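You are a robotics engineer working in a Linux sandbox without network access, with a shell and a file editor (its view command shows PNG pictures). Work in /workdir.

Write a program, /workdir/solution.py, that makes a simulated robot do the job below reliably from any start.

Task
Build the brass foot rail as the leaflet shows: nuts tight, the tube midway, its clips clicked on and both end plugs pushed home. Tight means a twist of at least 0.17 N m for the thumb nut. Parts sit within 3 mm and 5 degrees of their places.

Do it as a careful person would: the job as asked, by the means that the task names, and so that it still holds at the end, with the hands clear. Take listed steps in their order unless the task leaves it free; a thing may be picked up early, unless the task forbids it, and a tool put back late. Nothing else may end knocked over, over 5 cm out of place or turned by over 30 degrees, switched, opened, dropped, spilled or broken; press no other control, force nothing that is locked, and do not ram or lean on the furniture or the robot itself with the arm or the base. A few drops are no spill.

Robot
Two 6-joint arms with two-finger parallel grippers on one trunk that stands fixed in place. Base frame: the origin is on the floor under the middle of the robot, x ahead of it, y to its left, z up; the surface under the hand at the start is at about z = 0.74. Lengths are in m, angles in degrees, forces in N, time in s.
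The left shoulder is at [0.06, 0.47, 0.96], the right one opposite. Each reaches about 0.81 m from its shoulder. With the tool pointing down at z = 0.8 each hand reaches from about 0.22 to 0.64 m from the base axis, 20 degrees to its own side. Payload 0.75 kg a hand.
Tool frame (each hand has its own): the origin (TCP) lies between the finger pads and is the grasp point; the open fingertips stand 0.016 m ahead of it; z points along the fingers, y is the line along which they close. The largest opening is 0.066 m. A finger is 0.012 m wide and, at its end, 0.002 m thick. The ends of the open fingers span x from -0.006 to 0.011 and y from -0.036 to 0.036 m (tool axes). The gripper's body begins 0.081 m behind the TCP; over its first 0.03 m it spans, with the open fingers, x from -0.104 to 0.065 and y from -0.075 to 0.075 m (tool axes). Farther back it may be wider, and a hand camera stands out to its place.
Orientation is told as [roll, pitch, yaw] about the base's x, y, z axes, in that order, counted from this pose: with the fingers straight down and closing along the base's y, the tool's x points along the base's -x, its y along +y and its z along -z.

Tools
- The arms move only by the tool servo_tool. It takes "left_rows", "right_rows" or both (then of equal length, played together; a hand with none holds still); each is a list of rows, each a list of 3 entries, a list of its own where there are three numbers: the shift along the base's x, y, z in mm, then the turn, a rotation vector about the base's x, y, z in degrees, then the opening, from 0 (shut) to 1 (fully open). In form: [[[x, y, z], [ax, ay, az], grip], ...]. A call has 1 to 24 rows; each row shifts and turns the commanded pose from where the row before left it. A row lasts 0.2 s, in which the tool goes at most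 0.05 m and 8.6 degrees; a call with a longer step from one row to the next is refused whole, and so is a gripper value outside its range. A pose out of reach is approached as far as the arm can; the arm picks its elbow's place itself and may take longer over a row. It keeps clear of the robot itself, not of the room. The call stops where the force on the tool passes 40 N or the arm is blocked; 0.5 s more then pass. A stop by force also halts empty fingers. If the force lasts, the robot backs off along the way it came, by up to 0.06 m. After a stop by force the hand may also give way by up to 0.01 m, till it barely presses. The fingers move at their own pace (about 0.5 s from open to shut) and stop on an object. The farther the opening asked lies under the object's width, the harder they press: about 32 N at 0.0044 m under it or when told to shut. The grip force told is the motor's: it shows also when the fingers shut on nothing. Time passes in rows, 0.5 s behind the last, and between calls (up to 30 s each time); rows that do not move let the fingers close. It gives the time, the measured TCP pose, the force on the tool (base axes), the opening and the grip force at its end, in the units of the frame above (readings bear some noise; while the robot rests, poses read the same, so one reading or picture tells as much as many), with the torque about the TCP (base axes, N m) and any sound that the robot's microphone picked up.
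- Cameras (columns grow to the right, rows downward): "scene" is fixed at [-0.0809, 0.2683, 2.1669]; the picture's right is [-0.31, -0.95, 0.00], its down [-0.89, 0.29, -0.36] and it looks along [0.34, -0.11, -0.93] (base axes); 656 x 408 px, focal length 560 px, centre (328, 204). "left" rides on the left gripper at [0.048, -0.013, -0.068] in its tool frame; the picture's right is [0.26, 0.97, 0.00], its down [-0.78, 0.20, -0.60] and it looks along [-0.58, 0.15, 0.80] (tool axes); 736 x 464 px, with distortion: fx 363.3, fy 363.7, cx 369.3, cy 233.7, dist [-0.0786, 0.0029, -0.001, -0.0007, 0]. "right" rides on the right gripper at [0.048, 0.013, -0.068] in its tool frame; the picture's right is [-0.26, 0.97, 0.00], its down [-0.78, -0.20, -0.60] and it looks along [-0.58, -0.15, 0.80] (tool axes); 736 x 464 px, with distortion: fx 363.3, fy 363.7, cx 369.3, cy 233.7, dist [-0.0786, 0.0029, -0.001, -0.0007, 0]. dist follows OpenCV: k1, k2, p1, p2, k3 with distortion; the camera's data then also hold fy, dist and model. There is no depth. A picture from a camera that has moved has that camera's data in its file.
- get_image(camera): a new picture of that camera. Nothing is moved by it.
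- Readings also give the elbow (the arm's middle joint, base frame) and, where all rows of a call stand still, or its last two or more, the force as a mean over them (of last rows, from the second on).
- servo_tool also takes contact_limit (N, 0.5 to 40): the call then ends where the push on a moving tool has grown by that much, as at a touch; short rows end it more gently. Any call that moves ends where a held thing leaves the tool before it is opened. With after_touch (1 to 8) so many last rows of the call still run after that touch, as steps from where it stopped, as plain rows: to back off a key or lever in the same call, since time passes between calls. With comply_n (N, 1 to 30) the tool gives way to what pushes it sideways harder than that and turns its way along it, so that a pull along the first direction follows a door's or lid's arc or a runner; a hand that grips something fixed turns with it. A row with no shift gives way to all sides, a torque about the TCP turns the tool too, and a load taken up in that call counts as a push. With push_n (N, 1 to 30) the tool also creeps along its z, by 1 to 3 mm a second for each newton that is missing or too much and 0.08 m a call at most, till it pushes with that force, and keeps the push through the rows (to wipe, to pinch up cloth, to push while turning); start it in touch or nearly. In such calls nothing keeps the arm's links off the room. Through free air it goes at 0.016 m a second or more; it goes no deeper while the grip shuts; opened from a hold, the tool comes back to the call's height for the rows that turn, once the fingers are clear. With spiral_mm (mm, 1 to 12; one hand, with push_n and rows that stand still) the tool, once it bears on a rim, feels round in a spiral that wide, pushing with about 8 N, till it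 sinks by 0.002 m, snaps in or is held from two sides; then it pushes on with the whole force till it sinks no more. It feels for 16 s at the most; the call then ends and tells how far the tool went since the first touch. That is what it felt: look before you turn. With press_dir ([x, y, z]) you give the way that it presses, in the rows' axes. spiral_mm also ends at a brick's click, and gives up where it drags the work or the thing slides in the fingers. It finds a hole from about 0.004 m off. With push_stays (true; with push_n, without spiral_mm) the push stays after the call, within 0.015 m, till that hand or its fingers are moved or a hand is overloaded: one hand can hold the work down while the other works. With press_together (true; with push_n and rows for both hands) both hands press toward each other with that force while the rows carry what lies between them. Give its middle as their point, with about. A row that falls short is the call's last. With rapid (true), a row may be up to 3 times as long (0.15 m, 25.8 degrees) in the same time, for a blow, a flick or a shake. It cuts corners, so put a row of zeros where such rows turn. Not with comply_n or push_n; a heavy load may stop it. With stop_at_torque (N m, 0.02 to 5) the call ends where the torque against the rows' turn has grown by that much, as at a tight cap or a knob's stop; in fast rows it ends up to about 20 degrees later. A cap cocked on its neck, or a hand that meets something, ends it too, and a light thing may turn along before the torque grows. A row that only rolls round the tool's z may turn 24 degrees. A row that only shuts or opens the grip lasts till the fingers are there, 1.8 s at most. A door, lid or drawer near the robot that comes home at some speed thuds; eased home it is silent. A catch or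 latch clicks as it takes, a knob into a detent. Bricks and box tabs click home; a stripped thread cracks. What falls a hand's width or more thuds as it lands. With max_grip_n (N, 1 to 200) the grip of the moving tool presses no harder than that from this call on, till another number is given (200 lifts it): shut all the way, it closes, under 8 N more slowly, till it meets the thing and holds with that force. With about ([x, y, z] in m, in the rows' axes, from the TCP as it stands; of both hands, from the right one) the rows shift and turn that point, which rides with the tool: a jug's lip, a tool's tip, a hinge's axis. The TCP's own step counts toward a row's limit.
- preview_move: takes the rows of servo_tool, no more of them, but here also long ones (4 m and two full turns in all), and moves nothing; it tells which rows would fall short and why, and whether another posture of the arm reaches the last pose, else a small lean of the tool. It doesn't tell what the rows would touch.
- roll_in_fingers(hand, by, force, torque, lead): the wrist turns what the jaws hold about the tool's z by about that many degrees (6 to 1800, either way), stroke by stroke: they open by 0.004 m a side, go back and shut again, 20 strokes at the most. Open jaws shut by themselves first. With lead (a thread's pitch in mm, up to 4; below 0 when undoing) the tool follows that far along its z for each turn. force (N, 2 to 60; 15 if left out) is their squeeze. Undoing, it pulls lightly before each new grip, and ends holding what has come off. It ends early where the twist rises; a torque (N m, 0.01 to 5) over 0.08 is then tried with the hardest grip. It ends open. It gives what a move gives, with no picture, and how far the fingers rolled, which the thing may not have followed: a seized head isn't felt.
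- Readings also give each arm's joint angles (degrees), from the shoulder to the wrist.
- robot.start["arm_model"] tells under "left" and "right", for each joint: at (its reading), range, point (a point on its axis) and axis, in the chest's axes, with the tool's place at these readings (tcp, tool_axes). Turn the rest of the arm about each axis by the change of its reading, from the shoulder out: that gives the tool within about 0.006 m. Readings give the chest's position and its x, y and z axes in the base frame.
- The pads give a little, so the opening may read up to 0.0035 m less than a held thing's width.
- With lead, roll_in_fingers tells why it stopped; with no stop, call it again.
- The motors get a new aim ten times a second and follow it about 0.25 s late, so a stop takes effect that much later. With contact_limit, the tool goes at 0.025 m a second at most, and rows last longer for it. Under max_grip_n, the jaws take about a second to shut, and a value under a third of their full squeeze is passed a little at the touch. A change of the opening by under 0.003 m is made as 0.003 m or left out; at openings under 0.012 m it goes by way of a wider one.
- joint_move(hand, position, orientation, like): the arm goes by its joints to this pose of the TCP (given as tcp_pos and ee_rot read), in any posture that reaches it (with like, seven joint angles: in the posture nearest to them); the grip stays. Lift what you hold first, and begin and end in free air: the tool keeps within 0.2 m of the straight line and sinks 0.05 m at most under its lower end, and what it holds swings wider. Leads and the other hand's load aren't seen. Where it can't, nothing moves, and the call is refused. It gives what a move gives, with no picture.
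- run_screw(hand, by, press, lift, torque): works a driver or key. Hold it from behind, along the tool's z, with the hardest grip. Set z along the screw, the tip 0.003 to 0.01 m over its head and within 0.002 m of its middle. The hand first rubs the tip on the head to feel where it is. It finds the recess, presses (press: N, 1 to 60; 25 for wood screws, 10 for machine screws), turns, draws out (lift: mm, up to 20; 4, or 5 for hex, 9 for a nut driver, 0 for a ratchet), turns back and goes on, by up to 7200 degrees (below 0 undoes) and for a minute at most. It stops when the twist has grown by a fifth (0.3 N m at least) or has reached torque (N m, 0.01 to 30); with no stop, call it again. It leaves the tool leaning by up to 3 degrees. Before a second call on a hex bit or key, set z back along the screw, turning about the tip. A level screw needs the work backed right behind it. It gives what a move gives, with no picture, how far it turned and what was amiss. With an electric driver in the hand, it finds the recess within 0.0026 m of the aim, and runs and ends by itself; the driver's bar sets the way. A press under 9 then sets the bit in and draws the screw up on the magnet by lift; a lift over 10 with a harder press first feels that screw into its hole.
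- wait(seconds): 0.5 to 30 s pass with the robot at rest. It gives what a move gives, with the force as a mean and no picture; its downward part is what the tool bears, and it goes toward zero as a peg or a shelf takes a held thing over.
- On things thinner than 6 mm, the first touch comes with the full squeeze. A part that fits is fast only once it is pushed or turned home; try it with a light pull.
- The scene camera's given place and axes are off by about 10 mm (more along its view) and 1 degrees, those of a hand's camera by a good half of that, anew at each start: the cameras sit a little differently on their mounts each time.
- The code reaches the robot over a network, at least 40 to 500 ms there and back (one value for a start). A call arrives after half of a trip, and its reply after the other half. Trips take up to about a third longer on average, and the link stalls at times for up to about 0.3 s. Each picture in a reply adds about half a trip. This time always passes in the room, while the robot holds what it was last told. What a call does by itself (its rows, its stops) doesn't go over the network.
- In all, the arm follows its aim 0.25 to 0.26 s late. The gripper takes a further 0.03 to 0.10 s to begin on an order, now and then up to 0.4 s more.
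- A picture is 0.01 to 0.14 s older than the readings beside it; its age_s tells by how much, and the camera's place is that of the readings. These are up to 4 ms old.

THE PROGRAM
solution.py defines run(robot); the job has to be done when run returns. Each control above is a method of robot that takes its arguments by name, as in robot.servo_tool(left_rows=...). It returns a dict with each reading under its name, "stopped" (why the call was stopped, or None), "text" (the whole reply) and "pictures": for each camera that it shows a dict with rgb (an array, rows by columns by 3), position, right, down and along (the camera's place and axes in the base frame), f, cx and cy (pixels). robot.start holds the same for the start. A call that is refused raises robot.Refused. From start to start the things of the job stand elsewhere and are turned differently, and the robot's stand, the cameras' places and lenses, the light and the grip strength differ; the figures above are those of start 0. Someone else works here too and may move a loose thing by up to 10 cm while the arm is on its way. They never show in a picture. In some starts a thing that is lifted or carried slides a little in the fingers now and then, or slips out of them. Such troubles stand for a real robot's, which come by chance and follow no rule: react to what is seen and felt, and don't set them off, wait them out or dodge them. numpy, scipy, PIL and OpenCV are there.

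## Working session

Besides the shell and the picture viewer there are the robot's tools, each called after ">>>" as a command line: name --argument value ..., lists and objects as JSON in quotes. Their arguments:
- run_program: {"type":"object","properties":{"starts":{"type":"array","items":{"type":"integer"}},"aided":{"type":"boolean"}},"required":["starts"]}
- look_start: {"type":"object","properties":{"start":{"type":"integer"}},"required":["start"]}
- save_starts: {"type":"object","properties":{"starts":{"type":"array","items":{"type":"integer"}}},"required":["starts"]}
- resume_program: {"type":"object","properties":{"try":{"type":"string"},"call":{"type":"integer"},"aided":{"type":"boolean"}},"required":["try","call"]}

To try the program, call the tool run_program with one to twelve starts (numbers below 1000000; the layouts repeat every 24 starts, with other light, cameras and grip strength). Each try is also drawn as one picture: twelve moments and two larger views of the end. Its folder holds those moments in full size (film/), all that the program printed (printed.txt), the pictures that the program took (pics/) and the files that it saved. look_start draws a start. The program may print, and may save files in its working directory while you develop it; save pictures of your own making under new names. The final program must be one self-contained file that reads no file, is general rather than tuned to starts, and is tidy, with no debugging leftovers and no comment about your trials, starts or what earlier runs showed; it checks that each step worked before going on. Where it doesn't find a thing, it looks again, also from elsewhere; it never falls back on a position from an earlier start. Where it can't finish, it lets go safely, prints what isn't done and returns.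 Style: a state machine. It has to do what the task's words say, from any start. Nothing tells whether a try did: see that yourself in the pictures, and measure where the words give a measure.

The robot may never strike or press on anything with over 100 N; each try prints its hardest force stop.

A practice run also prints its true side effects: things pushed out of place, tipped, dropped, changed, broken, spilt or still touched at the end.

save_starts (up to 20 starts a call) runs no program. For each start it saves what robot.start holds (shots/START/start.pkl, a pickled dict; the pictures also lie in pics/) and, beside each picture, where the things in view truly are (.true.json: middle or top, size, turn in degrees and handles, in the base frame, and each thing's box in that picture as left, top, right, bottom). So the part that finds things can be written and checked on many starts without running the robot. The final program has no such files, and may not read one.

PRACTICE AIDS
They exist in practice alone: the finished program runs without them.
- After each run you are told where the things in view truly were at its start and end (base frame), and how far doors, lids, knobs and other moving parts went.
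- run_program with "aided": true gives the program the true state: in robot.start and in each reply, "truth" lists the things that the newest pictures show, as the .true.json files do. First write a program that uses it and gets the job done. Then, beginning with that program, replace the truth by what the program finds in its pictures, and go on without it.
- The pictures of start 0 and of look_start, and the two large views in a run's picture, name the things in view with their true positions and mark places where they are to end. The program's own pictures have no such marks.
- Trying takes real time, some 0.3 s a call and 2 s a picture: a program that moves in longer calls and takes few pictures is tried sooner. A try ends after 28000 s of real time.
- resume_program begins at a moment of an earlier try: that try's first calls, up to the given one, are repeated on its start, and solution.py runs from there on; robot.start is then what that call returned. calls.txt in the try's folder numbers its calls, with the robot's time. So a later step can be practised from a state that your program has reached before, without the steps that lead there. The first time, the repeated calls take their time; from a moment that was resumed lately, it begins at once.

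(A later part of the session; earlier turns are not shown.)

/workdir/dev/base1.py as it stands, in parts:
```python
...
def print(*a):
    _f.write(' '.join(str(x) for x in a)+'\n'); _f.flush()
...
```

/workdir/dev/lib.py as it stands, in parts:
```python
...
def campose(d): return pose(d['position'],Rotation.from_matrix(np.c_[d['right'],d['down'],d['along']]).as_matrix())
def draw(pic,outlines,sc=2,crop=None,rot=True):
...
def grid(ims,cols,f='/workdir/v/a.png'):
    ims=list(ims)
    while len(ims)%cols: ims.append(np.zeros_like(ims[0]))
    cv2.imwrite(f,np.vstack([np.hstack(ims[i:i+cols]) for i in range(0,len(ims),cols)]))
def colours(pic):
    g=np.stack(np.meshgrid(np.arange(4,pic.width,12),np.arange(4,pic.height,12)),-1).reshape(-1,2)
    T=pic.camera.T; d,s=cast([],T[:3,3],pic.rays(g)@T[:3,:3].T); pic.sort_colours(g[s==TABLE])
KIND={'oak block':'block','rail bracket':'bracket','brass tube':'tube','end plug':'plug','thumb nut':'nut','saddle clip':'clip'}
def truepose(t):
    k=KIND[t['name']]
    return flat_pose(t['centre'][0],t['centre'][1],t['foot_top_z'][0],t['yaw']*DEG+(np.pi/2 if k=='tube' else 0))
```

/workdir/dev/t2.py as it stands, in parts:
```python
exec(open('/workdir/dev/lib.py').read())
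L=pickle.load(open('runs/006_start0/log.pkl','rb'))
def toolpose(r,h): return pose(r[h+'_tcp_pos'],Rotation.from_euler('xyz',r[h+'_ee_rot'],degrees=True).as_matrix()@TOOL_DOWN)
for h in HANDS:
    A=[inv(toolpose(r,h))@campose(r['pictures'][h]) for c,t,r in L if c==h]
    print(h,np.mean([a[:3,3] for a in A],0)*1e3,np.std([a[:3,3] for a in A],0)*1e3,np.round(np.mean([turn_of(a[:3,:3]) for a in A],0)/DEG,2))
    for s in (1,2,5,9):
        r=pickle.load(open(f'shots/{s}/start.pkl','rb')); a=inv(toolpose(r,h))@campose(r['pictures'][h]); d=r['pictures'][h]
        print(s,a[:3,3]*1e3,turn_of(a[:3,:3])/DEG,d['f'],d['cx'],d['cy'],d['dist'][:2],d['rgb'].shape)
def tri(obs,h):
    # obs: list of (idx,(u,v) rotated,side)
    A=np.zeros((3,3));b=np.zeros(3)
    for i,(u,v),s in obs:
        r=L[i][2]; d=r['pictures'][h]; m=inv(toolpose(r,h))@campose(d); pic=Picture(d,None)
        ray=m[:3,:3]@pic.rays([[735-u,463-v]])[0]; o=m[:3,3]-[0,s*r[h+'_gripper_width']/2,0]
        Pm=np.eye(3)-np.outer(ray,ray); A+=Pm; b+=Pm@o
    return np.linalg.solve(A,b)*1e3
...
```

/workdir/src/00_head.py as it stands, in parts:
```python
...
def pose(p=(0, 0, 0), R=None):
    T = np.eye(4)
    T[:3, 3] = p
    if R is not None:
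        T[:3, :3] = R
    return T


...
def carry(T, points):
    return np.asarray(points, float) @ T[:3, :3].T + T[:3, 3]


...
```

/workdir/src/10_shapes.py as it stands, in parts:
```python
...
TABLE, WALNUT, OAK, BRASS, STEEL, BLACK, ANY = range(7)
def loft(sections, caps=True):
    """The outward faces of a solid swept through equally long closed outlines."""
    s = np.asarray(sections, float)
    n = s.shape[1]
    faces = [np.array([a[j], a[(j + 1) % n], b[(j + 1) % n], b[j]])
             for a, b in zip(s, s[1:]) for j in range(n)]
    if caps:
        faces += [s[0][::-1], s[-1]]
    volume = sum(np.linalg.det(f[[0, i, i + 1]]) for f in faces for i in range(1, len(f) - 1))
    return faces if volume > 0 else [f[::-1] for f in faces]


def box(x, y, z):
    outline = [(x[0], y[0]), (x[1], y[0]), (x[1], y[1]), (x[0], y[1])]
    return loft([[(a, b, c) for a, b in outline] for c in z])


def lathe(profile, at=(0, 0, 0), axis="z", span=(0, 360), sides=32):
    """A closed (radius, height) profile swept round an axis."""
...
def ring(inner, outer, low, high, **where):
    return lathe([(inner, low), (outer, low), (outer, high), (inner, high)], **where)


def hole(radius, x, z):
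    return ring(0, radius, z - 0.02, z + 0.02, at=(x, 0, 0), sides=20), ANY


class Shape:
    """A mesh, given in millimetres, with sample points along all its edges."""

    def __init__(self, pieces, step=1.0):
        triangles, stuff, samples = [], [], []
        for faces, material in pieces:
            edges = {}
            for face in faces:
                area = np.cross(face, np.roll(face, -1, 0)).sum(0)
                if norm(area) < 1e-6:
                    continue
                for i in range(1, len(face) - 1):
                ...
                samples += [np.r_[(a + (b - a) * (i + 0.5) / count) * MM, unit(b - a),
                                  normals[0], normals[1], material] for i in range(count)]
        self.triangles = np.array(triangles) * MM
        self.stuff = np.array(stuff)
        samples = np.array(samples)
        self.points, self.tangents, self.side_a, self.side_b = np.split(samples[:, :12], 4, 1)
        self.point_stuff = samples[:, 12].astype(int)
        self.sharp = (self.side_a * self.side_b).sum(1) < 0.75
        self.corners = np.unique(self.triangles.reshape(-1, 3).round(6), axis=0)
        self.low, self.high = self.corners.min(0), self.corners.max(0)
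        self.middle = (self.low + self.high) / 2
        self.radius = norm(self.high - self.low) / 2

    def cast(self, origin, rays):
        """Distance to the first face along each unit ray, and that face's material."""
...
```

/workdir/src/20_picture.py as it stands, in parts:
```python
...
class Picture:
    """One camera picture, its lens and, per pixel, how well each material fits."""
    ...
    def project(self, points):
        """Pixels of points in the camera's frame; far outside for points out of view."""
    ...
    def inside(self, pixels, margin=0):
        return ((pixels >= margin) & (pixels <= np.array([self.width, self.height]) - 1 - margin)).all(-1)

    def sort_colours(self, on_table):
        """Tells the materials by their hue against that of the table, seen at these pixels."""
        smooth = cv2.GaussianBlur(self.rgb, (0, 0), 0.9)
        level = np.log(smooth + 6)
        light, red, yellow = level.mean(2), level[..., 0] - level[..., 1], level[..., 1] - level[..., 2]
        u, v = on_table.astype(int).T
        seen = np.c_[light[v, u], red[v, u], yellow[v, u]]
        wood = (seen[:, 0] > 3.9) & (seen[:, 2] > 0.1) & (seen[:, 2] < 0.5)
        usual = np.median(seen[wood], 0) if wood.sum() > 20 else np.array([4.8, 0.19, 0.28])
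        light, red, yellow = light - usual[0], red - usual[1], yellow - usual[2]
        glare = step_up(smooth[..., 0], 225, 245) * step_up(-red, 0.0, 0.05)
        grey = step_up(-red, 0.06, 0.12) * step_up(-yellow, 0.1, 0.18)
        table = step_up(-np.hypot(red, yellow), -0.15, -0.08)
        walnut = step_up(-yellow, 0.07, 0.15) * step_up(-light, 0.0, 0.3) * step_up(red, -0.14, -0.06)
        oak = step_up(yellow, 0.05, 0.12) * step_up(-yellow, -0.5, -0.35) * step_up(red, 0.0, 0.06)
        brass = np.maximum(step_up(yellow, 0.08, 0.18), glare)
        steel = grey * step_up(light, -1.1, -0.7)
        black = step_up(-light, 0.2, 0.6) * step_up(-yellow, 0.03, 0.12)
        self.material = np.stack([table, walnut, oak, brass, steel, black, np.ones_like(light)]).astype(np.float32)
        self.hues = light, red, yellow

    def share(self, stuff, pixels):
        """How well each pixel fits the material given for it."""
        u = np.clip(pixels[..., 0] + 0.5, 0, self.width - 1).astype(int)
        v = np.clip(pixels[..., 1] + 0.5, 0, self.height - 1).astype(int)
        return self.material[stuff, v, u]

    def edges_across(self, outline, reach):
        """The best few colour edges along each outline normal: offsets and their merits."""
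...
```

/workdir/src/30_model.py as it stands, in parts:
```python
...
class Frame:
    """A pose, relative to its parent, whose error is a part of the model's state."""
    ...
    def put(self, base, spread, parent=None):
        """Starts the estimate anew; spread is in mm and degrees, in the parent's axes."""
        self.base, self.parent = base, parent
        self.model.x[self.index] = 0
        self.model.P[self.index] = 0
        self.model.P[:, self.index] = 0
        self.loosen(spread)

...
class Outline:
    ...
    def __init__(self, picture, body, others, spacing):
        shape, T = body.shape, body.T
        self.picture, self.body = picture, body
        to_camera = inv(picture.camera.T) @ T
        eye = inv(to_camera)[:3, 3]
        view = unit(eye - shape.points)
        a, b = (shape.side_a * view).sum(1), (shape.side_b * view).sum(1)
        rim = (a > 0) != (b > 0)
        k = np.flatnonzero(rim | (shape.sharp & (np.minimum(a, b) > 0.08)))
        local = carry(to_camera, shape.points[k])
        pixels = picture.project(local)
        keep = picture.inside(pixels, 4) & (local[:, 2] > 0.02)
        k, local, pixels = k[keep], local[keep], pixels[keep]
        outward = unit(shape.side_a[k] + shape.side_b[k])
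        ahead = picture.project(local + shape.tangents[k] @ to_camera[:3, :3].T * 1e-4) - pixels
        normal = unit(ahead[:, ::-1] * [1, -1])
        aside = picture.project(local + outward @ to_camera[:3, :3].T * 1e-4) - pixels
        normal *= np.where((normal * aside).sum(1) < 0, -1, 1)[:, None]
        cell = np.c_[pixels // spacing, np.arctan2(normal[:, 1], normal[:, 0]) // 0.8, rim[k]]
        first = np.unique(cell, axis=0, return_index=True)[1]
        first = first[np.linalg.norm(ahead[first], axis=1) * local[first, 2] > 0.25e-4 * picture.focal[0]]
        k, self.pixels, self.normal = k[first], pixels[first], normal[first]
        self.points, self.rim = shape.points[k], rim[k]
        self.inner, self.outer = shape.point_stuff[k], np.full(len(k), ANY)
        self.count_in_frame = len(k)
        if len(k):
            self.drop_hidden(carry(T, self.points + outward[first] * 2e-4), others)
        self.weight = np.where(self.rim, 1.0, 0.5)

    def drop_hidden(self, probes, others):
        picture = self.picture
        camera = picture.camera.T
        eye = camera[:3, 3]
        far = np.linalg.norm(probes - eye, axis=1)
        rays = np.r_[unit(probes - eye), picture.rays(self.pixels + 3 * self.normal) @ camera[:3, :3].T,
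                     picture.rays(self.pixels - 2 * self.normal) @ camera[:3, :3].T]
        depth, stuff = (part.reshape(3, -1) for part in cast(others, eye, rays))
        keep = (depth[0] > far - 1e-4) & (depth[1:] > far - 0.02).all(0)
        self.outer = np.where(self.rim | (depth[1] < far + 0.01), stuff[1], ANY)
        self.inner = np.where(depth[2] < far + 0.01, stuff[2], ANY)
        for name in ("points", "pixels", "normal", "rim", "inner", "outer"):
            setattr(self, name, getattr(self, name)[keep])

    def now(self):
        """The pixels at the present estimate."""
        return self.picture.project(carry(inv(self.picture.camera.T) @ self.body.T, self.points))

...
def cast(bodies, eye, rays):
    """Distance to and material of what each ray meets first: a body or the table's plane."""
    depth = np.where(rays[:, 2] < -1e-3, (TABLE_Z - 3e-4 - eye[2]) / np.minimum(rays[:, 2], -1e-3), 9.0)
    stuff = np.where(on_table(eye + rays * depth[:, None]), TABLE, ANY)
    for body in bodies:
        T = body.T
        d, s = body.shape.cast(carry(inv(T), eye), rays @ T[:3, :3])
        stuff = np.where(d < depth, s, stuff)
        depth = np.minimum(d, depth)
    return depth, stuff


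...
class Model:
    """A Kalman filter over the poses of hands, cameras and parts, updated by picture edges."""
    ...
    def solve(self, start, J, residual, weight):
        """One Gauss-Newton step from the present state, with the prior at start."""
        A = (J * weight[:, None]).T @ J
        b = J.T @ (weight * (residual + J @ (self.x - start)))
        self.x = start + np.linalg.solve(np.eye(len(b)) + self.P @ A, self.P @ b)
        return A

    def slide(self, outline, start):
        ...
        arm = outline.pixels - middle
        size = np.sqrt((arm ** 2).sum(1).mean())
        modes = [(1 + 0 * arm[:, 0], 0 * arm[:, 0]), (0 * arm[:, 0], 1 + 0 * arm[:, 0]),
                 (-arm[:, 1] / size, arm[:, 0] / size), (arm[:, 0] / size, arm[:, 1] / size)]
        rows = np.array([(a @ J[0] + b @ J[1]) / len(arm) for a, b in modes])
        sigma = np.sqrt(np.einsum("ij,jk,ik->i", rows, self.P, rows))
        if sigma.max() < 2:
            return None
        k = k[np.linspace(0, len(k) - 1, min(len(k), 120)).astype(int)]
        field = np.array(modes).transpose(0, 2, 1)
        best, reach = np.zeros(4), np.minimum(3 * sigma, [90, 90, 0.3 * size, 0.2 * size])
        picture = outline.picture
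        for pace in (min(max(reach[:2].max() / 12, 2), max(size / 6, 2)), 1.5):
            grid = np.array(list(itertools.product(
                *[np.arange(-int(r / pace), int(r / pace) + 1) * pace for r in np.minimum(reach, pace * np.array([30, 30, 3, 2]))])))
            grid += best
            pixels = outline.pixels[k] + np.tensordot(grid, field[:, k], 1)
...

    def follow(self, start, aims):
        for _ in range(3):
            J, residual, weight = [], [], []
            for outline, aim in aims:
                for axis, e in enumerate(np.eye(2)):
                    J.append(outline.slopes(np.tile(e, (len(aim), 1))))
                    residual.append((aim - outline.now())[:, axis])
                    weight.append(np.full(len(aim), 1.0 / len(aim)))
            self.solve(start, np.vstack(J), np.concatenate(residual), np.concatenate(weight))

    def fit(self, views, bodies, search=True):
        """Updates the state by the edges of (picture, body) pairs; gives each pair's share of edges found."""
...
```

View /workdir/v/a.png

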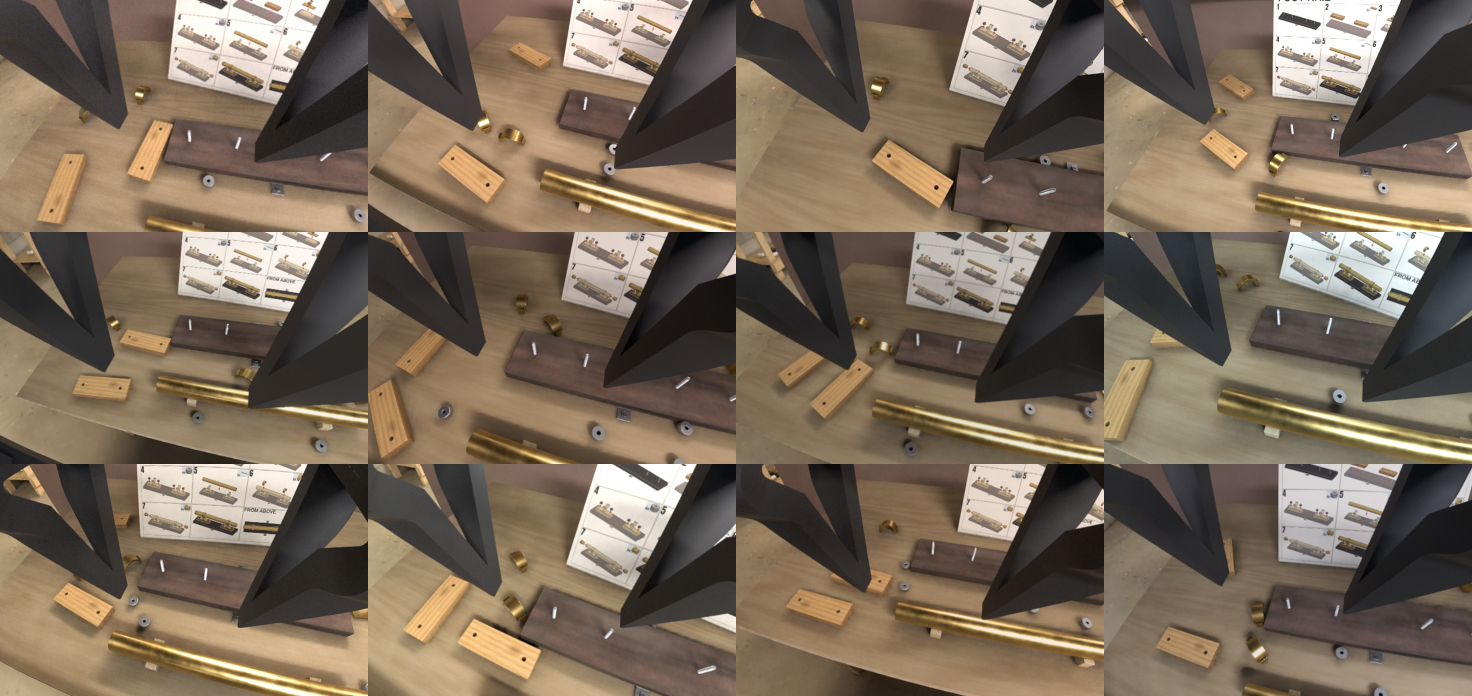

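```bash
cd /workdir; python3 - <<'E'
import re
s=open('src/30_model.py').read()
s=s.replace('''        depth, stuff = (part.reshape(3, -1) for part in cast(others, eye, rays))
        keep = (depth[0] > far - 1e-4) & (depth[1:] > far - 0.02).all(0)
''','''        depth, stuff, who = (part.reshape(3, -1) for part in cast(others, eye, rays))
        foreign = who[1:] != self.body.index[0]
        keep = (depth[0] > far - 1e-4) & ~(foreign & (depth[1:] < far - 0.02)).any(0)
''')
s=s.replace('''        self.inner = np.where(depth[2] < far + 0.01, stuff[2], ANY)
        for name in ("points", "pixels",''','''        self.inner = np.where(depth[2] < far + 0.01, stuff[2], ANY)
        for name in ("k", "points", "pixels",''')
s=s.replace('''        self.points, self.rim = shape.points[k], rim[k]
''','''        self.k, self.points, self.rim = k, shape.points[k], rim[k]
''')
s=s.replace('''    for body in bodies:
        T = body.T
        d, s =''','''    who = np.full(len(rays), -1)
    for body in bodies:
        T = body.T
        d, s =''')
s=s.replace('''        depth = np.minimum(d, depth)
    return depth, stuff
''','''        who = np.where(d < depth, body.index[0], who)
        depth = np.minimum(d, depth)
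    return depth, stuff, who
''')
s=s.replace('''k = np.flatnonzero(rim | (shape.sharp & (np.minimum(a, b) > 0.08)))''','''k = np.flatnonzero((rim | (shape.sharp & (np.minimum(a, b) > 0.08))) & shape.exact)''')
open('src/30_model.py','w').write(s)
s=open('src/10_shapes.py').read()
s=s.replace('''def __init__(self, pieces, step=1.0):''','''def __init__(self, pieces, step=1.0, exact_above=-np.inf):''')
s=s.replace('''        self.corners =''','''        self.exact = self.points[:, 2] > exact_above * MM
        self.corners =''')
open('src/10_shapes.py','w').write(s)
s=open('dev/lib.py').read()
s=s.replace("d,s=cast(","d,s,_=cast(")
s+='''
def toolpose(r,h): return pose(r[h+'_tcp_pos'],Rotation.from_euler('xyz',r[h+'_ee_rot'],degrees=True).as_matrix()@TOOL_DOWN)
'''
open('dev/lib.py','w').write(s)
E
cat > src/12_kit.py <<'E'

def make_shape(kind, D):
    both = (-1, 1)
    if kind == "board":
        studs = [s * D['pair'] + t * D['pitch'] for s in both for t in both]
        top = D['bt'] + D['sh']
        board = [(box((-D['bl'], D['bl']), (-D['bw'], D['bw']), (0, D['bt'])), WALNUT)]
        board += [(lathe([(0, D['bt']), (D['sr'], D['bt']), (D['sr'], top - D['sc']), (D['sr'] - D['sc'], top), (0, top)],
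                         at=(x, 0, 0), sides=16), STEEL) for x in studs]
        board += [(box((-D['cw'], D['cw']), (s * D['bw'], s * D['cl']), (0, D['ct'])), STEEL) for s in both]
        return Shape(board, 1.51)
    if kind == "block":
        block = [(box((-D['kl'], D['kl']), (-D['kw'], D['kw']), (0, D['kt'])), OAK)]
        return Shape(block + [hole(D['kh'], s * D['kp'], D['kt']) for s in both], 1.01)
    if kind == "bracket":
        bracket = [(box((-64, 64), (-D['pw'], D['pw']), (0, D['pt'])), BRASS),
               (lathe([(0, D['pt']), (D['fr'], D['pt']), (D['nr'], D['fh']), (D['nr'], D['ah'] - D['ro'] + 2), (0, D['ah'] - D['ro'] + 2)], sides=24), BRASS),
               (ring(D['ri'], D['ro'], -D['aw'], D['aw'], at=(0, 0, D['ah']), axis="x", span=(180, 360), sides=16), BRASS)]
        bracket += [(box((s * D['gi'], s * D['aw']), (t * (D['ro'] - 1), t * D['go']), (D['gl'], D['gt'])), BRASS) for s in both for t in both]
        return Shape(bracket + [hole(D['ph'], s * D['pp'], D['pt']) for s in both], 1.01)
    if kind == "clip":
        clip = [(ring(D['cri'], D['cro'], -D['caw'], D['caw'], at=(0, 0, D['cz']), axis="x", span=(0, 180), sides=16), BRASS)]
        clip += [(box((-D['tw'], D['tw']), (s * D['ti'], s * D['to']), (0, D['th'])), BRASS) for s in both]
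        return Shape(clip, 1.01)
    if kind == "plug":
        dome = [(D['hr'] * np.cos(a), D['dz'] + (D['ht'] - D['dz']) * np.sin(a)) for a in np.linspace(0, np.pi / 2, 7)]
        return Shape([(lathe([(0, 0), (D['gr'] - D['gc'], 0), (D['gr'], D['gc2']), (D['gr'], D['gz']), (D['hr'], D['gz'])] + dome), BRASS)], 1.01)
    if kind == "nut":
        return Shape([(ring(0, D['ur'], 0, D['ut'], sides=24), STEEL), hole(D['uh'], 0, D['ut'])], 1.01)
    if kind == "tube":
        return Shape([(ring(D['tri'], 19, -220, 220, at=(0, 0, 19), axis="x", sides=48), BRASS)], 3.01)
    s = 1 if kind == "finger+" else -1
    cuts = [(D['fz'], D['fa0'], D['fb0'], D['fb0'], D['ft0']), (-20, D['fa1'], D['fb1'], D['fc1'], D['ft1']), (-45, -25, 30, 30, 22), (-62, -25, 32, 32, 24)]
    return Shape([(loft([[(a, 0, z), (b, 0, z), (c, s * t, z), (a, s * t, z)] for z, a, b, c, t in cuts]), BLACK)], 1.01, exact_above=-18)


DIMS = dict(pair=130, pitch=50, bt=18, sh=34, bl=220, bw=55, sr=3, sc=1, cw=10, cl=77, ct=2,
            kl=70, kw=25, kt=19, kh=3.75, kp=50, pw=20, pt=3, fr=16, nr=10, fh=9, ah=52, ro=24, ri=19.3, aw=12, gi=9, go=28, gl=40, gt=52, ph=3.75, pp=50,
            cri=19.3, cro=24, caw=12, cz=10, tw=8, ti=24.5, to=28, th=18,
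            hr=19, dz=33, ht=45, gr=16, gc=1, gc2=2, gz=22, ur=10.8, ut=12, uh=3, tri=16.5,
            fz=14, fa0=-4, fb0=7, ft0=1.5, fa1=-15, fb1=19, fc1=19, ft1=10)
E
cat > dev/shapefit.py <<'E'
exec(open('/workdir/dev/lib.py').read())
import json
def shapefit(groups,kinds,names,D,iters=4,prior=3.0):
    # groups: functions(S)->(M,views,bodies)
    for it in range(iters):
        S={k:make_shape(k,D) for k in kinds}; dP={}
        for k in kinds:
            for n in names:
                s2=make_shape(k,{**D,n:D[n]+0.004})
                d=(s2.points-S[k].points)/0.004 if s2.points.shape==S[k].points.shape else np.zeros_like(S[k].points)
                d[np.abs(d).max(1)>3e-3]=0; dP[id(S[k]),n]=d
        A=np.eye(len(names))/prior**2; b=np.zeros(len(names)); out=[]; F=[]
        for g in groups:
            M,views,bodies=g(S); P0=M.P.copy(); f=M.fit(views,bodies); out.append((M,views)); F+=f
            if not hasattr(M,'outlines'): continue
            J=[];K=[];r=[];w=[]
            for o in M.outlines:
                p0=o.points; n0=o.now(); cols=[]
                for n in names:
                    o.points=p0+dP[id(o.body.shape),n][o.k]*.01 if (id(o.body.shape),n) in dP else p0
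                    cols.append(((o.now()-n0)*o.normal).sum(1)*100)
                o.points=p0
                off,mer=o.picture.edges_across(o,5); miss=off-((n0-o.pixels)*o.normal).sum(1)[:,None]
                sg=[2.5,1.8,1.2,1,1,1,1,1][it]; like=mer**2*np.exp(-.5*(miss/sg)**2); tot=like.sum(1)
                J.append(o.J);K.append(np.array(cols).T);r.append((like*miss).sum(1)/(tot+1e-9));w.append(tot/(tot+.15)*o.weight)
            J=np.vstack(J);K=np.vstack(K);r=np.concatenate(r);w=np.concatenate(w)
            C=np.linalg.solve(np.eye(len(P0))+P0@((J*w[:,None]).T@J),P0); X=(K*w[:,None]).T@J
            A+=(K*w[:,None]).T@K-X@C@X.T; b+=K.T@(w*r)-X@C@(J.T@(w*r))
        d=np.linalg.solve(A,b)
        for n,x in zip(names,d): D[n]=round(float(D[n]+x),2)
        print(it,'found',round(np.mean(F),3),{n:D[n] for n in names})
    print('sd',dict(zip(names,np.sqrt(np.diag(np.linalg.inv(A))).round(2).tolist())))
    return out
def fingers(M,S,hand,w):
    out=[]
    for k,s in (('finger+',1),('finger-',-1)):
        f=Frame(M,shape=S[k]); f.put(pose((0,s*w/2,0)),[0,.1,0,0,0,0],hand); out.append(f)
    return out
E
cat > dev/t3.py <<'E'
exec(open('/workdir/dev/shapefit.py').read())
L=pickle.load(open('runs/006_start0/log.pkl','rb'))
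def grp(rs,h):
    pics=[]
    def g(S):
        M=Model(); hand=Frame(M); hand.put(toolpose(rs[0],h),[0]*6); cam=Frame(M); cam.put(inv(hand.T)@campose(rs[0]['pictures'][h]),[3,3,3,.4,.4,.4],hand)
        pic=Picture(rs[0]['pictures'][h],cam); colours(pic); F=fingers(M,S,hand,rs[0][h+'_gripper_width'])
        return M,[(pic,f) for f in F],F
    return g
G=[grp([pickle.load(open(f'shots/{s}/start.pkl','rb'))],h) for s in range(24) for h in HANDS]
D=dict(DIMS)
out=shapefit(G,['finger+','finger-'],['fz','fa0','fb0','ft0','fa1','fb1','fc1','ft1'],D,iters=6)
X=np.array([M.x[6:12] for M,v in out])/np.repeat([MM,DEG],3); print(X[::2].mean(0),X[::2].std(0),X[1::2].mean(0),X[1::2].std(0))
grid([draw(v[0][0],M.outlines,sc=1) for M,v in out[:6]],3)
E
python3 dev/t3.py
```

```text
bash:  1375 Killed                     python3 dev/t3.py
```

View /workdir/v/a.png

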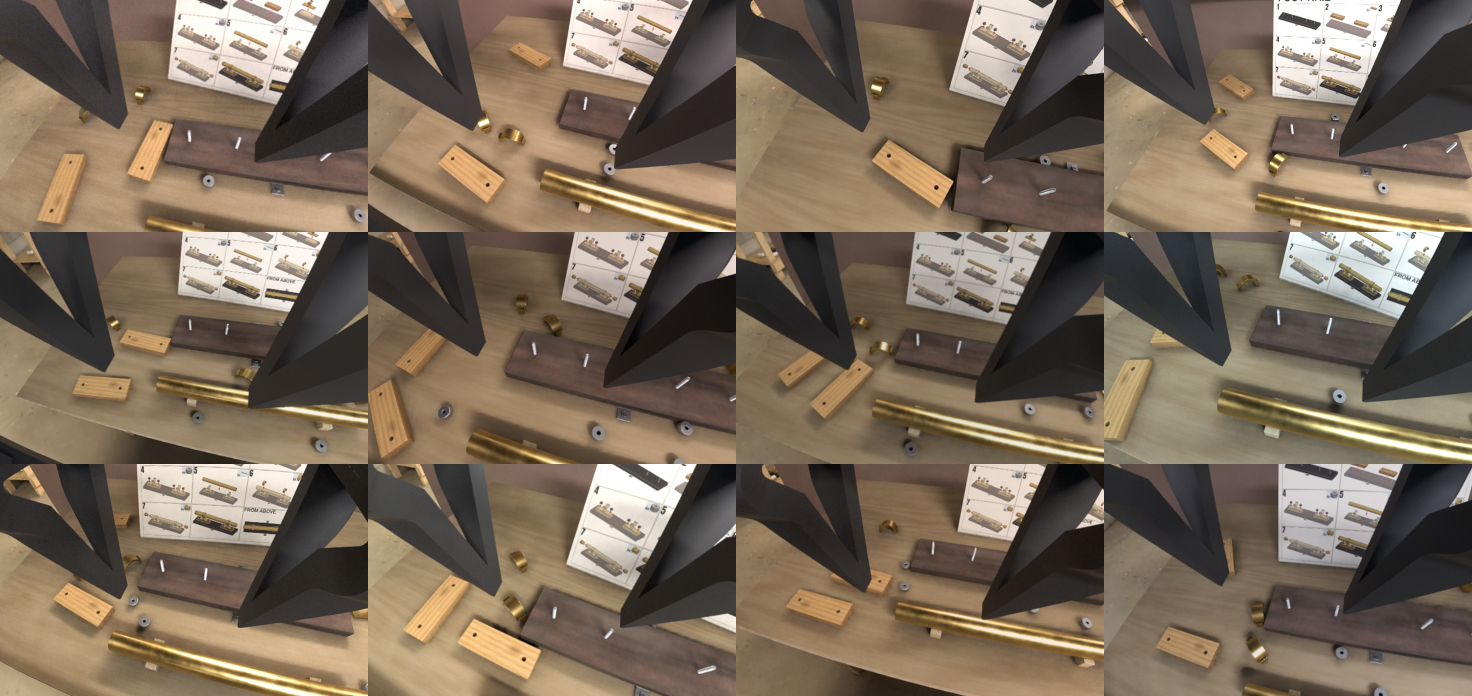

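```bash
cd /workdir; python3 - <<'E'
s=open('src/30_model.py').read()
a=s.index("        k = k[np.linspace(0, len(k) - 1"); b=s.index("    def follow(")
s=s[:a]+'''        k = k[np.linspace(0, len(k) - 1, min(len(k), 90)).astype(int)]
        field = np.array(modes, np.float32).transpose(0, 2, 1)
        best, reach = np.zeros(4), np.minimum(3 * sigma, [90, 90, 0.3 * size, 0.2 * size])
        pace = float(np.clip(reach[:2].max() / 10, 1.5, max(size / 5, 1.5)))
        while True:
            counts = np.minimum(reach / pace + 0.3, [22, 22, 2, 1] if reach[:2].max() > 3 * pace else 3).astype(int)
            grid = best + pace * np.array(list(itertools.product(*[range(-n, n + 1) for n in counts])))
            score = np.concatenate([outline.suits(k, np.tensordot(part, field[:, k], 1), max(2.2, 0.7 * pace))
                                    for part in np.array_split(grid.astype(np.float32), 1 + len(grid) // 2000)])
            best = grid[(score - 0.01 * ((grid / np.maximum(sigma, 1)) ** 2).sum(1)).argmax()]
            if pace <= 1.5:
                return outline, outline.pixels + np.tensordot(best, field, 1)
            reach, pace = np.minimum(3 * sigma, pace), max(pace / 2.5, 1.5)

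'''+s[b:]
s=s.replace('''    def now(self):''','''    def suits(self, k, shifts, margin):
        """How well the colours on both sides of points k agree, for each set of pixel shifts."""
        pixels = self.pixels[k].astype(np.float32) + shifts
        off = (margin * self.normal[k]).astype(np.float32)
        fit = 0
        for own, other, at in ((self.inner[k], self.outer[k], pixels - off), (self.outer[k], self.inner[k], pixels + off)):
            fit = fit + self.picture.share(own, at) * (own != ANY) - 0.5 * self.picture.share(other, at) * (other != ANY)
        return (fit * self.picture.inside(pixels)).mean(1)

    def now(self):''')
open('src/30_model.py','w').write(s)
s=open('src/20_picture.py').read()
s=s.replace('''self.material = np.stack([table, walnut, oak, brass, steel, black, np.ones_like(light)]).astype(np.float32)
        self.hues = light, red, yellow''','''self.material = np.stack([(255 * m).astype(np.uint8)
                                  for m in (table, walnut, oak, brass, steel, black, np.ones_like(light))])''')
s=s.replace("return self.material[stuff, v, u]","return self.material[stuff, v, u] * np.float32(1 / 255)")
open('src/20_picture.py','w').write(s)
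E
cat /sys/fs/cgroup/memory.max; time python3 dev/t3.py
```

```text
0 found 0.188 {'fz': 14.94, 'fa0': -4.62, 'fb0': 6.77, 'ft0': 2.11, 'fa1': -12.56, 'fb1': 18.31, 'fc1': 16.96, 'ft1': 13.78}
1 found 0.359 {'fz': 16.84, 'fa0': -4.98, 'fb0': 6.07, 'ft0': 2.32, 'fa1': -11.76, 'fb1': 17.57, 'fc1': 15.96, 'ft1': 15.25}
2 found 0.445 {'fz': 18.03, 'fa0': -4.94, 'fb0': 5.74, 'ft0': 2.23, 'fa1': -11.48, 'fb1': 17.11, 'fc1': 15.86, 'ft1': 15.08}
3 found 0.468 {'fz': 19.34, 'fa0': -4.78, 'fb0': 5.42, 'ft0': 2.01, 'fa1': -11.36, 'fb1': 16.8, 'fc1': 15.95, 'ft1': 14.62}
4 found 0.515 {'fz': 21.25, 'fa0': -4.88, 'fb0': 5.14, 'ft0': 1.63, 'fa1': -11.55, 'fb1': 16.63, 'fc1': 16.15, 'ft1': 14.62}
5 found 0.554 {'fz': 21.68, 'fa0': -5.01, 'fb0': 5.08, 'ft0': 1.46, 'fa1': -11.38, 'fb1': 16.44, 'fc1': 16.79, 'ft1': 12.47}
sd {'fz': 0.43, 'fa0': 0.42, 'fb0': 0.42, 'ft0': 0.06, 'fa1': 0.42, 'fb1': 0.43, 'fc1': 0.43, 'ft1': 0.24}
[-1.16  2.1   7.49  1.26 -1.11  0.47] [3.86 2.75 5.19 0.5  0.48 0.4 ] [-0.33 -2.43  5.44 -1.12 -1.14 -0.27] [4.68 3.09 4.82 0.5  0.6  0.3 ]cat: /sys/fs/cgroup/memory.max: No such file or directory

real	0m34.258s
user	0m31.056s
sys	0m1.794s
```

View /workdir/v/a.png

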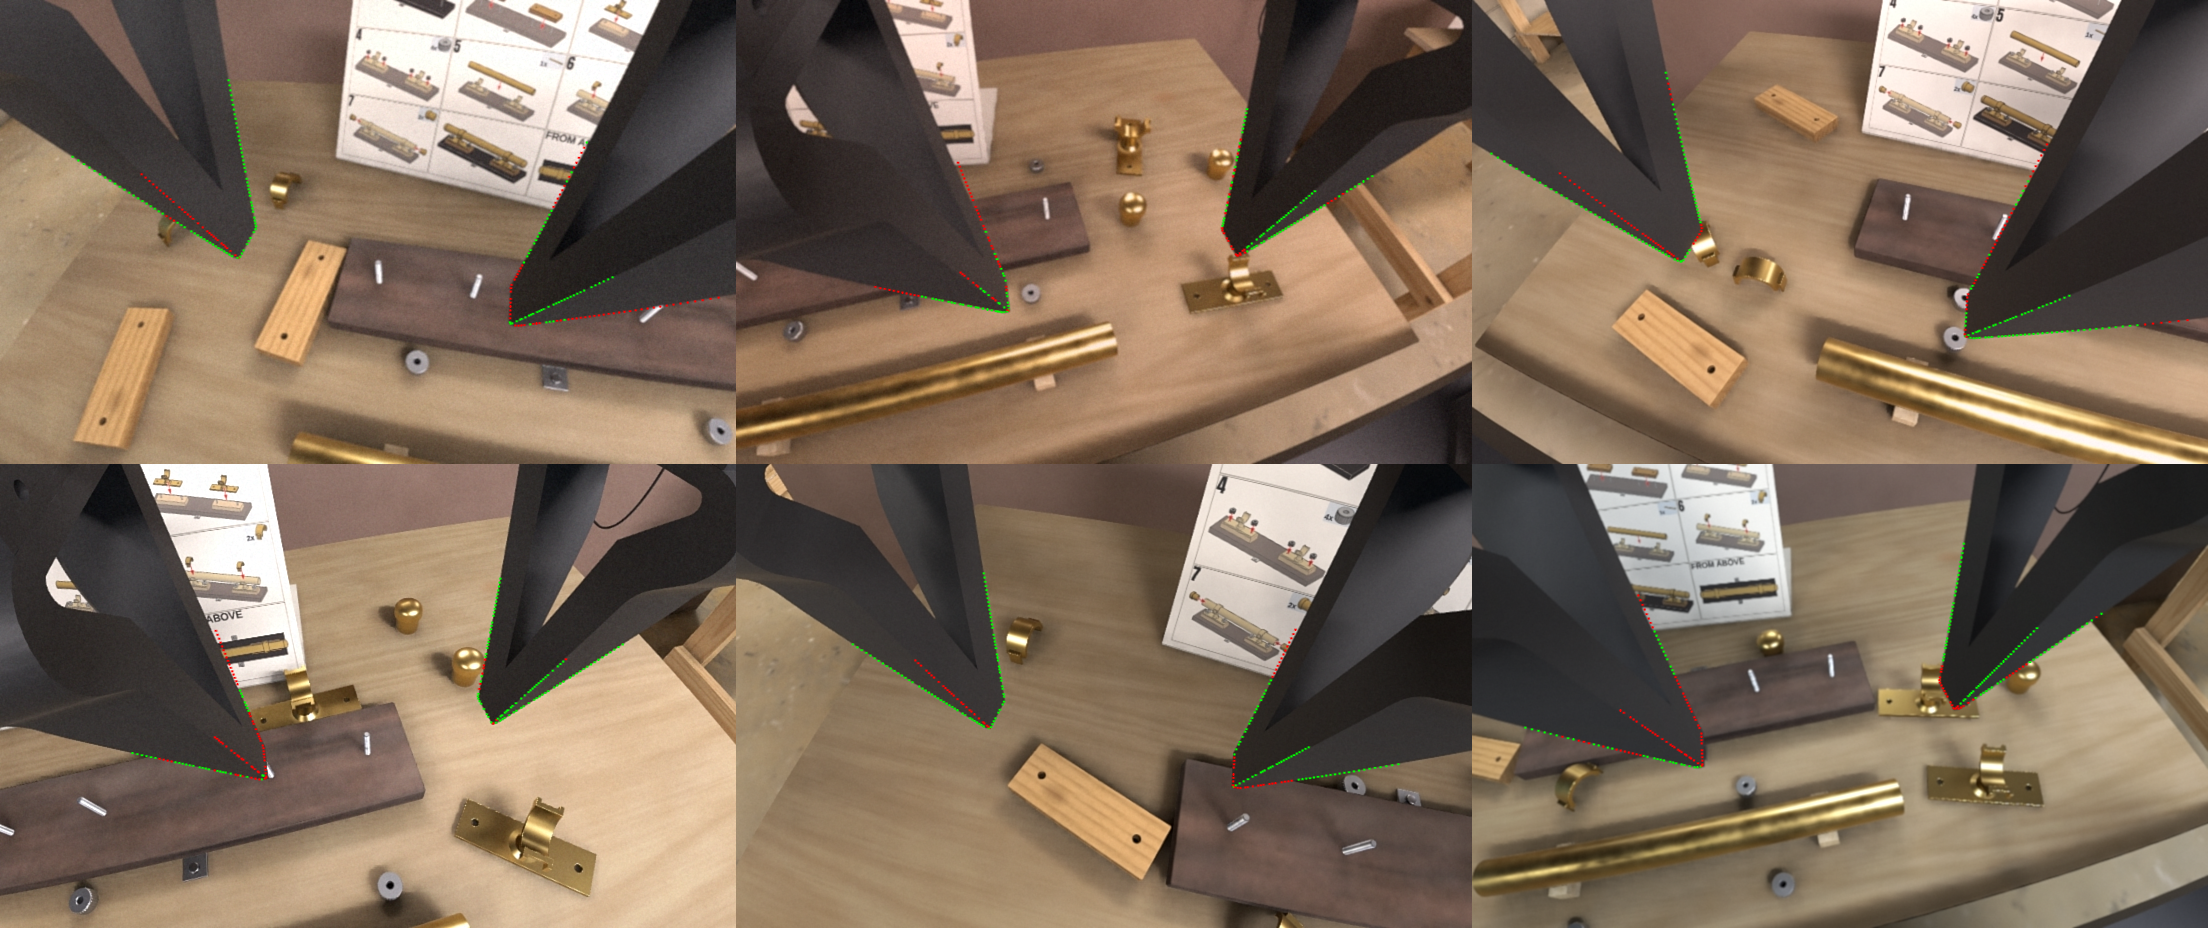

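```bash
cd /workdir; python3 - <<'E'
s=open('src/12_kit.py').read()
a=s.index("    cuts = ["); b=s.index("DIMS =")
s=s[:a]+'''    cuts = [(D['fz'], D['fa0'], D['fb0'], D['fb0'], D['ft0'], D['fy0'], D['fy0']), (-20, D['fa1'], D['fb1'], D['fc1'], D['ft1'], D['fy1'], D['fy2']),
            (-45, -25, 30, 30, 22, 4, 4), (-62, -25, 32, 32, 24, 4, 4)]
    return Shape([(loft([[(a, s * y, z), (b, s * y2, z), (c, s * t, z), (a, s * t, z)] for z, a, b, c, t, y, y2 in cuts]), BLACK)], 1.01, exact_above=-18)


'''+s[b:]
s=s.replace("fz=14, fa0=-4, fb0=7, ft0=1.5, fa1=-15, fb1=19, fc1=19, ft1=10)","fz=15, fa0=-4, fb0=6, ft0=1.5, fa1=-11, fb1=17, fc1=16, ft1=14, fy0=0, fy1=2, fy2=2)")
open('src/12_kit.py','w').write(s)
E
sed -i "s/'ft1'\],D,iters=6/'ft1','fy0','fy1','fy2'],D,iters=8/; s/for M,v in out\[:6\]\],3)/for M,v in out[:4]],2)/" dev/t3.py; time python3 dev/t3.py | tail -5
```

```text
5 found 0.604 {'fz': 13.74, 'fa0': -2.48, 'fb0': 7.49, 'ft0': 1.1, 'fa1': -13.21, 'fb1': 14.47, 'fc1': 14.99, 'ft1': 15.54, 'fy0': -0.34, 'fy1': 2.57, 'fy2': 3.26}
6 found 0.604 {'fz': 13.85, 'fa0': -2.48, 'fb0': 7.51, 'ft0': 1.12, 'fa1': -13.38, 'fb1': 14.4, 'fc1': 14.92, 'ft1': 15.66, 'fy0': -0.3, 'fy1': 2.63, 'fy2': 3.33}
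7 found 0.607 {'fz': 13.97, 'fa0': -2.49, 'fb0': 7.51, 'ft0': 1.16, 'fa1': -13.51, 'fb1': 14.34, 'fc1': 14.87, 'ft1': 15.74, 'fy0': -0.27, 'fy1': 2.68, 'fy2': 3.38}
sd {'fz': 1.31, 'fa0': 0.85, 'fb0': 0.71, 'ft0': 0.54, 'fa1': 1.2, 'fb1': 0.53, 'fc1': 0.52, 'ft1': 1.09, 'fy0': 0.52, 'fy1': 0.62, 'fy2': 0.65}
[-0.17 -0.06  0.73  0.18 -0.57 -0.11] [4.35 3.3  5.63 0.24 0.33 0.32] [ 0.87 -0.52 -0.57 -0.14 -0.65  0.19] [5.02 3.3  4.39 0.24 0.35 0.36]
real	0m44.002s
user	0m38.501s
sys	0m2.016s
```

View /workdir/v/a.png

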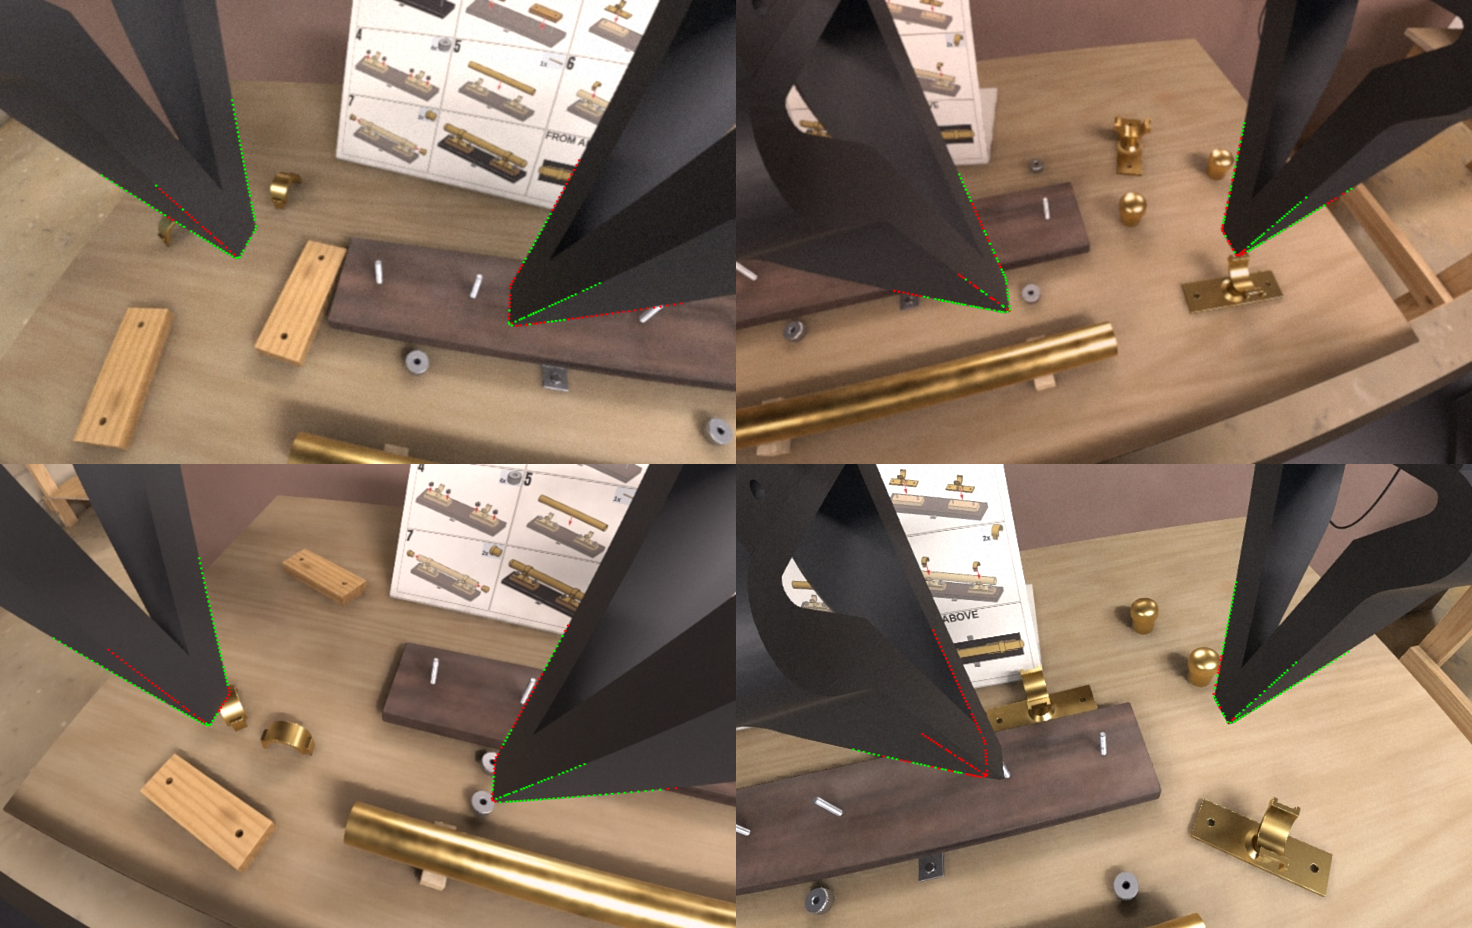

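```bash
cd /workdir; sed -i "s/fz=15, fa0=-4, fb0=6, ft0=1.5, fa1=-11, fb1=17, fc1=16, ft1=14, fy0=0, fy1=2, fy2=2/fz=14, fa0=-2.5, fb0=7.5, ft0=1.16, fa1=-13.5, fb1=14.3, fc1=14.9, ft1=15.7, fy0=-0.27, fy1=2.7, fy2=3.4/" src/12_kit.py
cat > dev/t4.py <<'E'
exec(open('/workdir/dev/shapefit.py').read())
S={k:make_shape(k,DIMS) for k in KIND.values()}
st={}
for s in range(24):
    r=pickle.load(open(f'shots/{s}/start.pkl','rb')); TR=[t for t in json.load(open(f'shots/{s}/pics/000_scene.true.json'))['things'] if t['name'] in KIND]
    d=r['pictures']['scene']; M=Model(); cam=Frame(M); cam.put(campose(d),[10,10,15,1,1,1]); pic=Picture(d,cam); colours(pic)
    B=[]
    for t in TR:
        b=Frame(M,shape=S[KIND[t['name']]]); b.put(truepose(t),[.3,.3,0,0,0,.3]); b.kind=KIND[t['name']]; B.append(b)
    B.sort(key=lambda b:-b.shape.radius)
    f=M.fit([(pic,b) for b in B],B)
    sm=cv2.GaussianBlur(pic.rgb,(0,0),.9); lv=np.log(sm+6); H=np.stack([lv.mean(2),lv[...,0]-lv[...,1],lv[...,1]-lv[...,2]],-1)
    tab=np.median(H[pic.material[TABLE]>250],0)
    print(s,'cam',M.x[:3]*1e3,M.x[3:6]/DEG,'found',round(np.mean(f),2),'table',tab)
    for b,ff in zip(B,f):
        if ff<.4: continue
        m=np.zeros(H.shape[:2],np.uint8); px=pic.project(carry(inv(cam.T)@b.T,b.shape.triangles.reshape(-1,3))).reshape(-1,3,2)
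        for t in np.round(px).astype(np.int32): cv2.fillConvexPoly(m,t,1)
        m=cv2.erode(m,np.ones((3,3)))>0
        if m.sum()>5: st.setdefault(b.kind,[]).append(np.percentile(H[m]-tab,[15,50,85],axis=0))
for k,v in st.items():
    v=np.array(v); print(k,len(v))
    for j,n in enumerate(('light','red','yellow')): print('  ',n,'p15/50/85 mean',v[:,:,j].mean(0),'median range',np.percentile(v[:,1,j],[5,95]))
E
python3 dev/t4.py
```

```text
0 cam [-6.06 -3.4  -0.15] [-0.17 -0.43 -0.61] found 0.54 table [4.67 0.16 0.22]
1 cam [-5.04 -0.31  5.06] [ 0.75 -0.69  0.89] found 0.57 table [4.9  0.07 0.16]
2 cam [-2.99  0.63 11.25] [ 1.07  0.37 -0.06] found 0.55 table [4.82 0.1  0.2 ]
3 cam [-9.79 -4.46 -2.32] [-0.28  0.47  0.07] found 0.6 table [4.64 0.17 0.18]
4 cam [-0.75  0.46  0.64] [ 0.55 -0.82 -0.43] found 0.53 table [4.75 0.16 0.24]
5 cam [5.51 6.89 7.33] [ 0.29  0.96 -0.16] found 0.62 table [4.51 0.14 0.24]
6 cam [-2.34 -3.55 -3.79] [-0.    0.67 -0.8 ] found 0.53 table [4.62 0.14 0.22]
7 cam [-13.94  -4.07  10.92] [0.3  0.24 0.48] found 0.6 table [4.72 0.12 0.22]
8 cam [  1.48 -11.69   6.35] [-0.39 -0.95  0.76] found 0.59 table [4.78 0.15 0.23]
9 cam [ 4.68  5.83 -1.69] [ 0.22 -0.14  0.61] found 0.53 table [4.89 0.17 0.26]
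10 cam [ -2.36   1.02 -13.47] [ 1.67 -0.22 -0.9 ] found 0.66 table [4.63 0.18 0.27]
11 cam [-8.37 -4.76 -1.68] [-0.71  0.52  0.2 ] found 0.56 table [5.01 0.1  0.16]
12 cam [ 4.55  1.23 -1.96] [-0.76  0.81  0.28] found 0.67 table [4.51 0.16 0.27]
13 cam [-8.31  0.32 21.63] [ 0.1  -0.6  -0.67] found 0.6 table [4.53 0.12 0.18]
14 cam [-11.1    5.11  -4.18] [0.26 0.01 0.26] found 0.59 table [4.57 0.12 0.19]
15 cam [ 5.89 -7.58  5.75] [ 0.   -0.31  0.26] found 0.65 table [4.66 0.19 0.24]
16 cam [-0.72 14.11  1.97] [-0.22  0.33  0.06] found 0.64 table [4.72 0.12 0.22]
17 cam [-5.04  0.22 -5.68] [ 0.43  0.58 -0.05] found 0.57 table [4.56 0.04 0.2 ]
18 cam [-4.72 -3.88  6.96] [ 1.7   0.18 -0.17] found 0.53 table [4.73 0.14 0.28]
19 cam [1.12 2.28 2.25] [-0.59  0.08 -0.54] found 0.67 table [4.66 0.12 0.23]
20 cam [-3.42 -1.66 -3.49] [ 0.08  0.18 -0.22] found 0.59 table [4.74 0.17 0.24]
21 cam [-4.84  8.23  2.57] [ 0.11 -0.06 -0.48] found 0.61 table [4.57 0.16 0.24]
22 cam [-1.76  7.22 10.33] [0.22 0.53 0.17] found 0.57 table [4.94 0.17 0.27]
23 cam [ -4.54 -18.81  23.55] [-0.    0.82 -0.1 ] found 0.42 table [4.93 0.11 0.19]
tube 15
   light p15/50/85 mean [-0.47 -0.05  0.46] median range [-0.29  0.27]
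   red p15/50/85 mean [-0.07  0.02  0.08] median range [-0.02  0.05]
   yellow p15/50/85 mean [0.01 0.21 0.36] median range [0.15 0.27]
block 43
   light p15/50/85 mean [-0.11  0.1   0.22] median range [-0.49  0.32]
   red p15/50/85 mean [0.03 0.07 0.1 ] median range [-0.04  0.11]
   yellow p15/50/85 mean [0.04 0.12 0.17] median range [-0.14  0.17]
bracket 29
   light p15/50/85 mean [-0.58 -0.4  -0.09] median range [-0.66 -0.2 ]
   red p15/50/85 mean [-0.    0.06  0.09] median range [0.02 0.12]
   yellow p15/50/85 mean [0.1  0.27 0.34] median range [0.19 0.37]
plug 40
   light p15/50/85 mean [-0.52 -0.24  0.29] median range [-0.53  0.03]
   red p15/50/85 mean [-0.03  0.05  0.12] median range [0.03 0.09]
   yellow p15/50/85 mean [0.08 0.24 0.4 ] median range [0.18 0.31]
clip 36
   light p15/50/85 mean [-0.76 -0.51  0.02] median range [-0.77 -0.25]
   red p15/50/85 mean [-0.    0.08  0.13] median range [0.02 0.12]
   yellow p15/50/85 mean [0.15 0.28 0.4 ] median range [0.2  0.36]
nut 86
   light p15/50/85 mean [-0.19 -0.02  0.08] median range [-0.46  0.32]
   red p15/50/85 mean [-0.12 -0.11 -0.09] median range [-0.13 -0.08]
   yellow p15/50/85 mean [-0.23 -0.22 -0.18] median range [-0.24 -0.19]
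```

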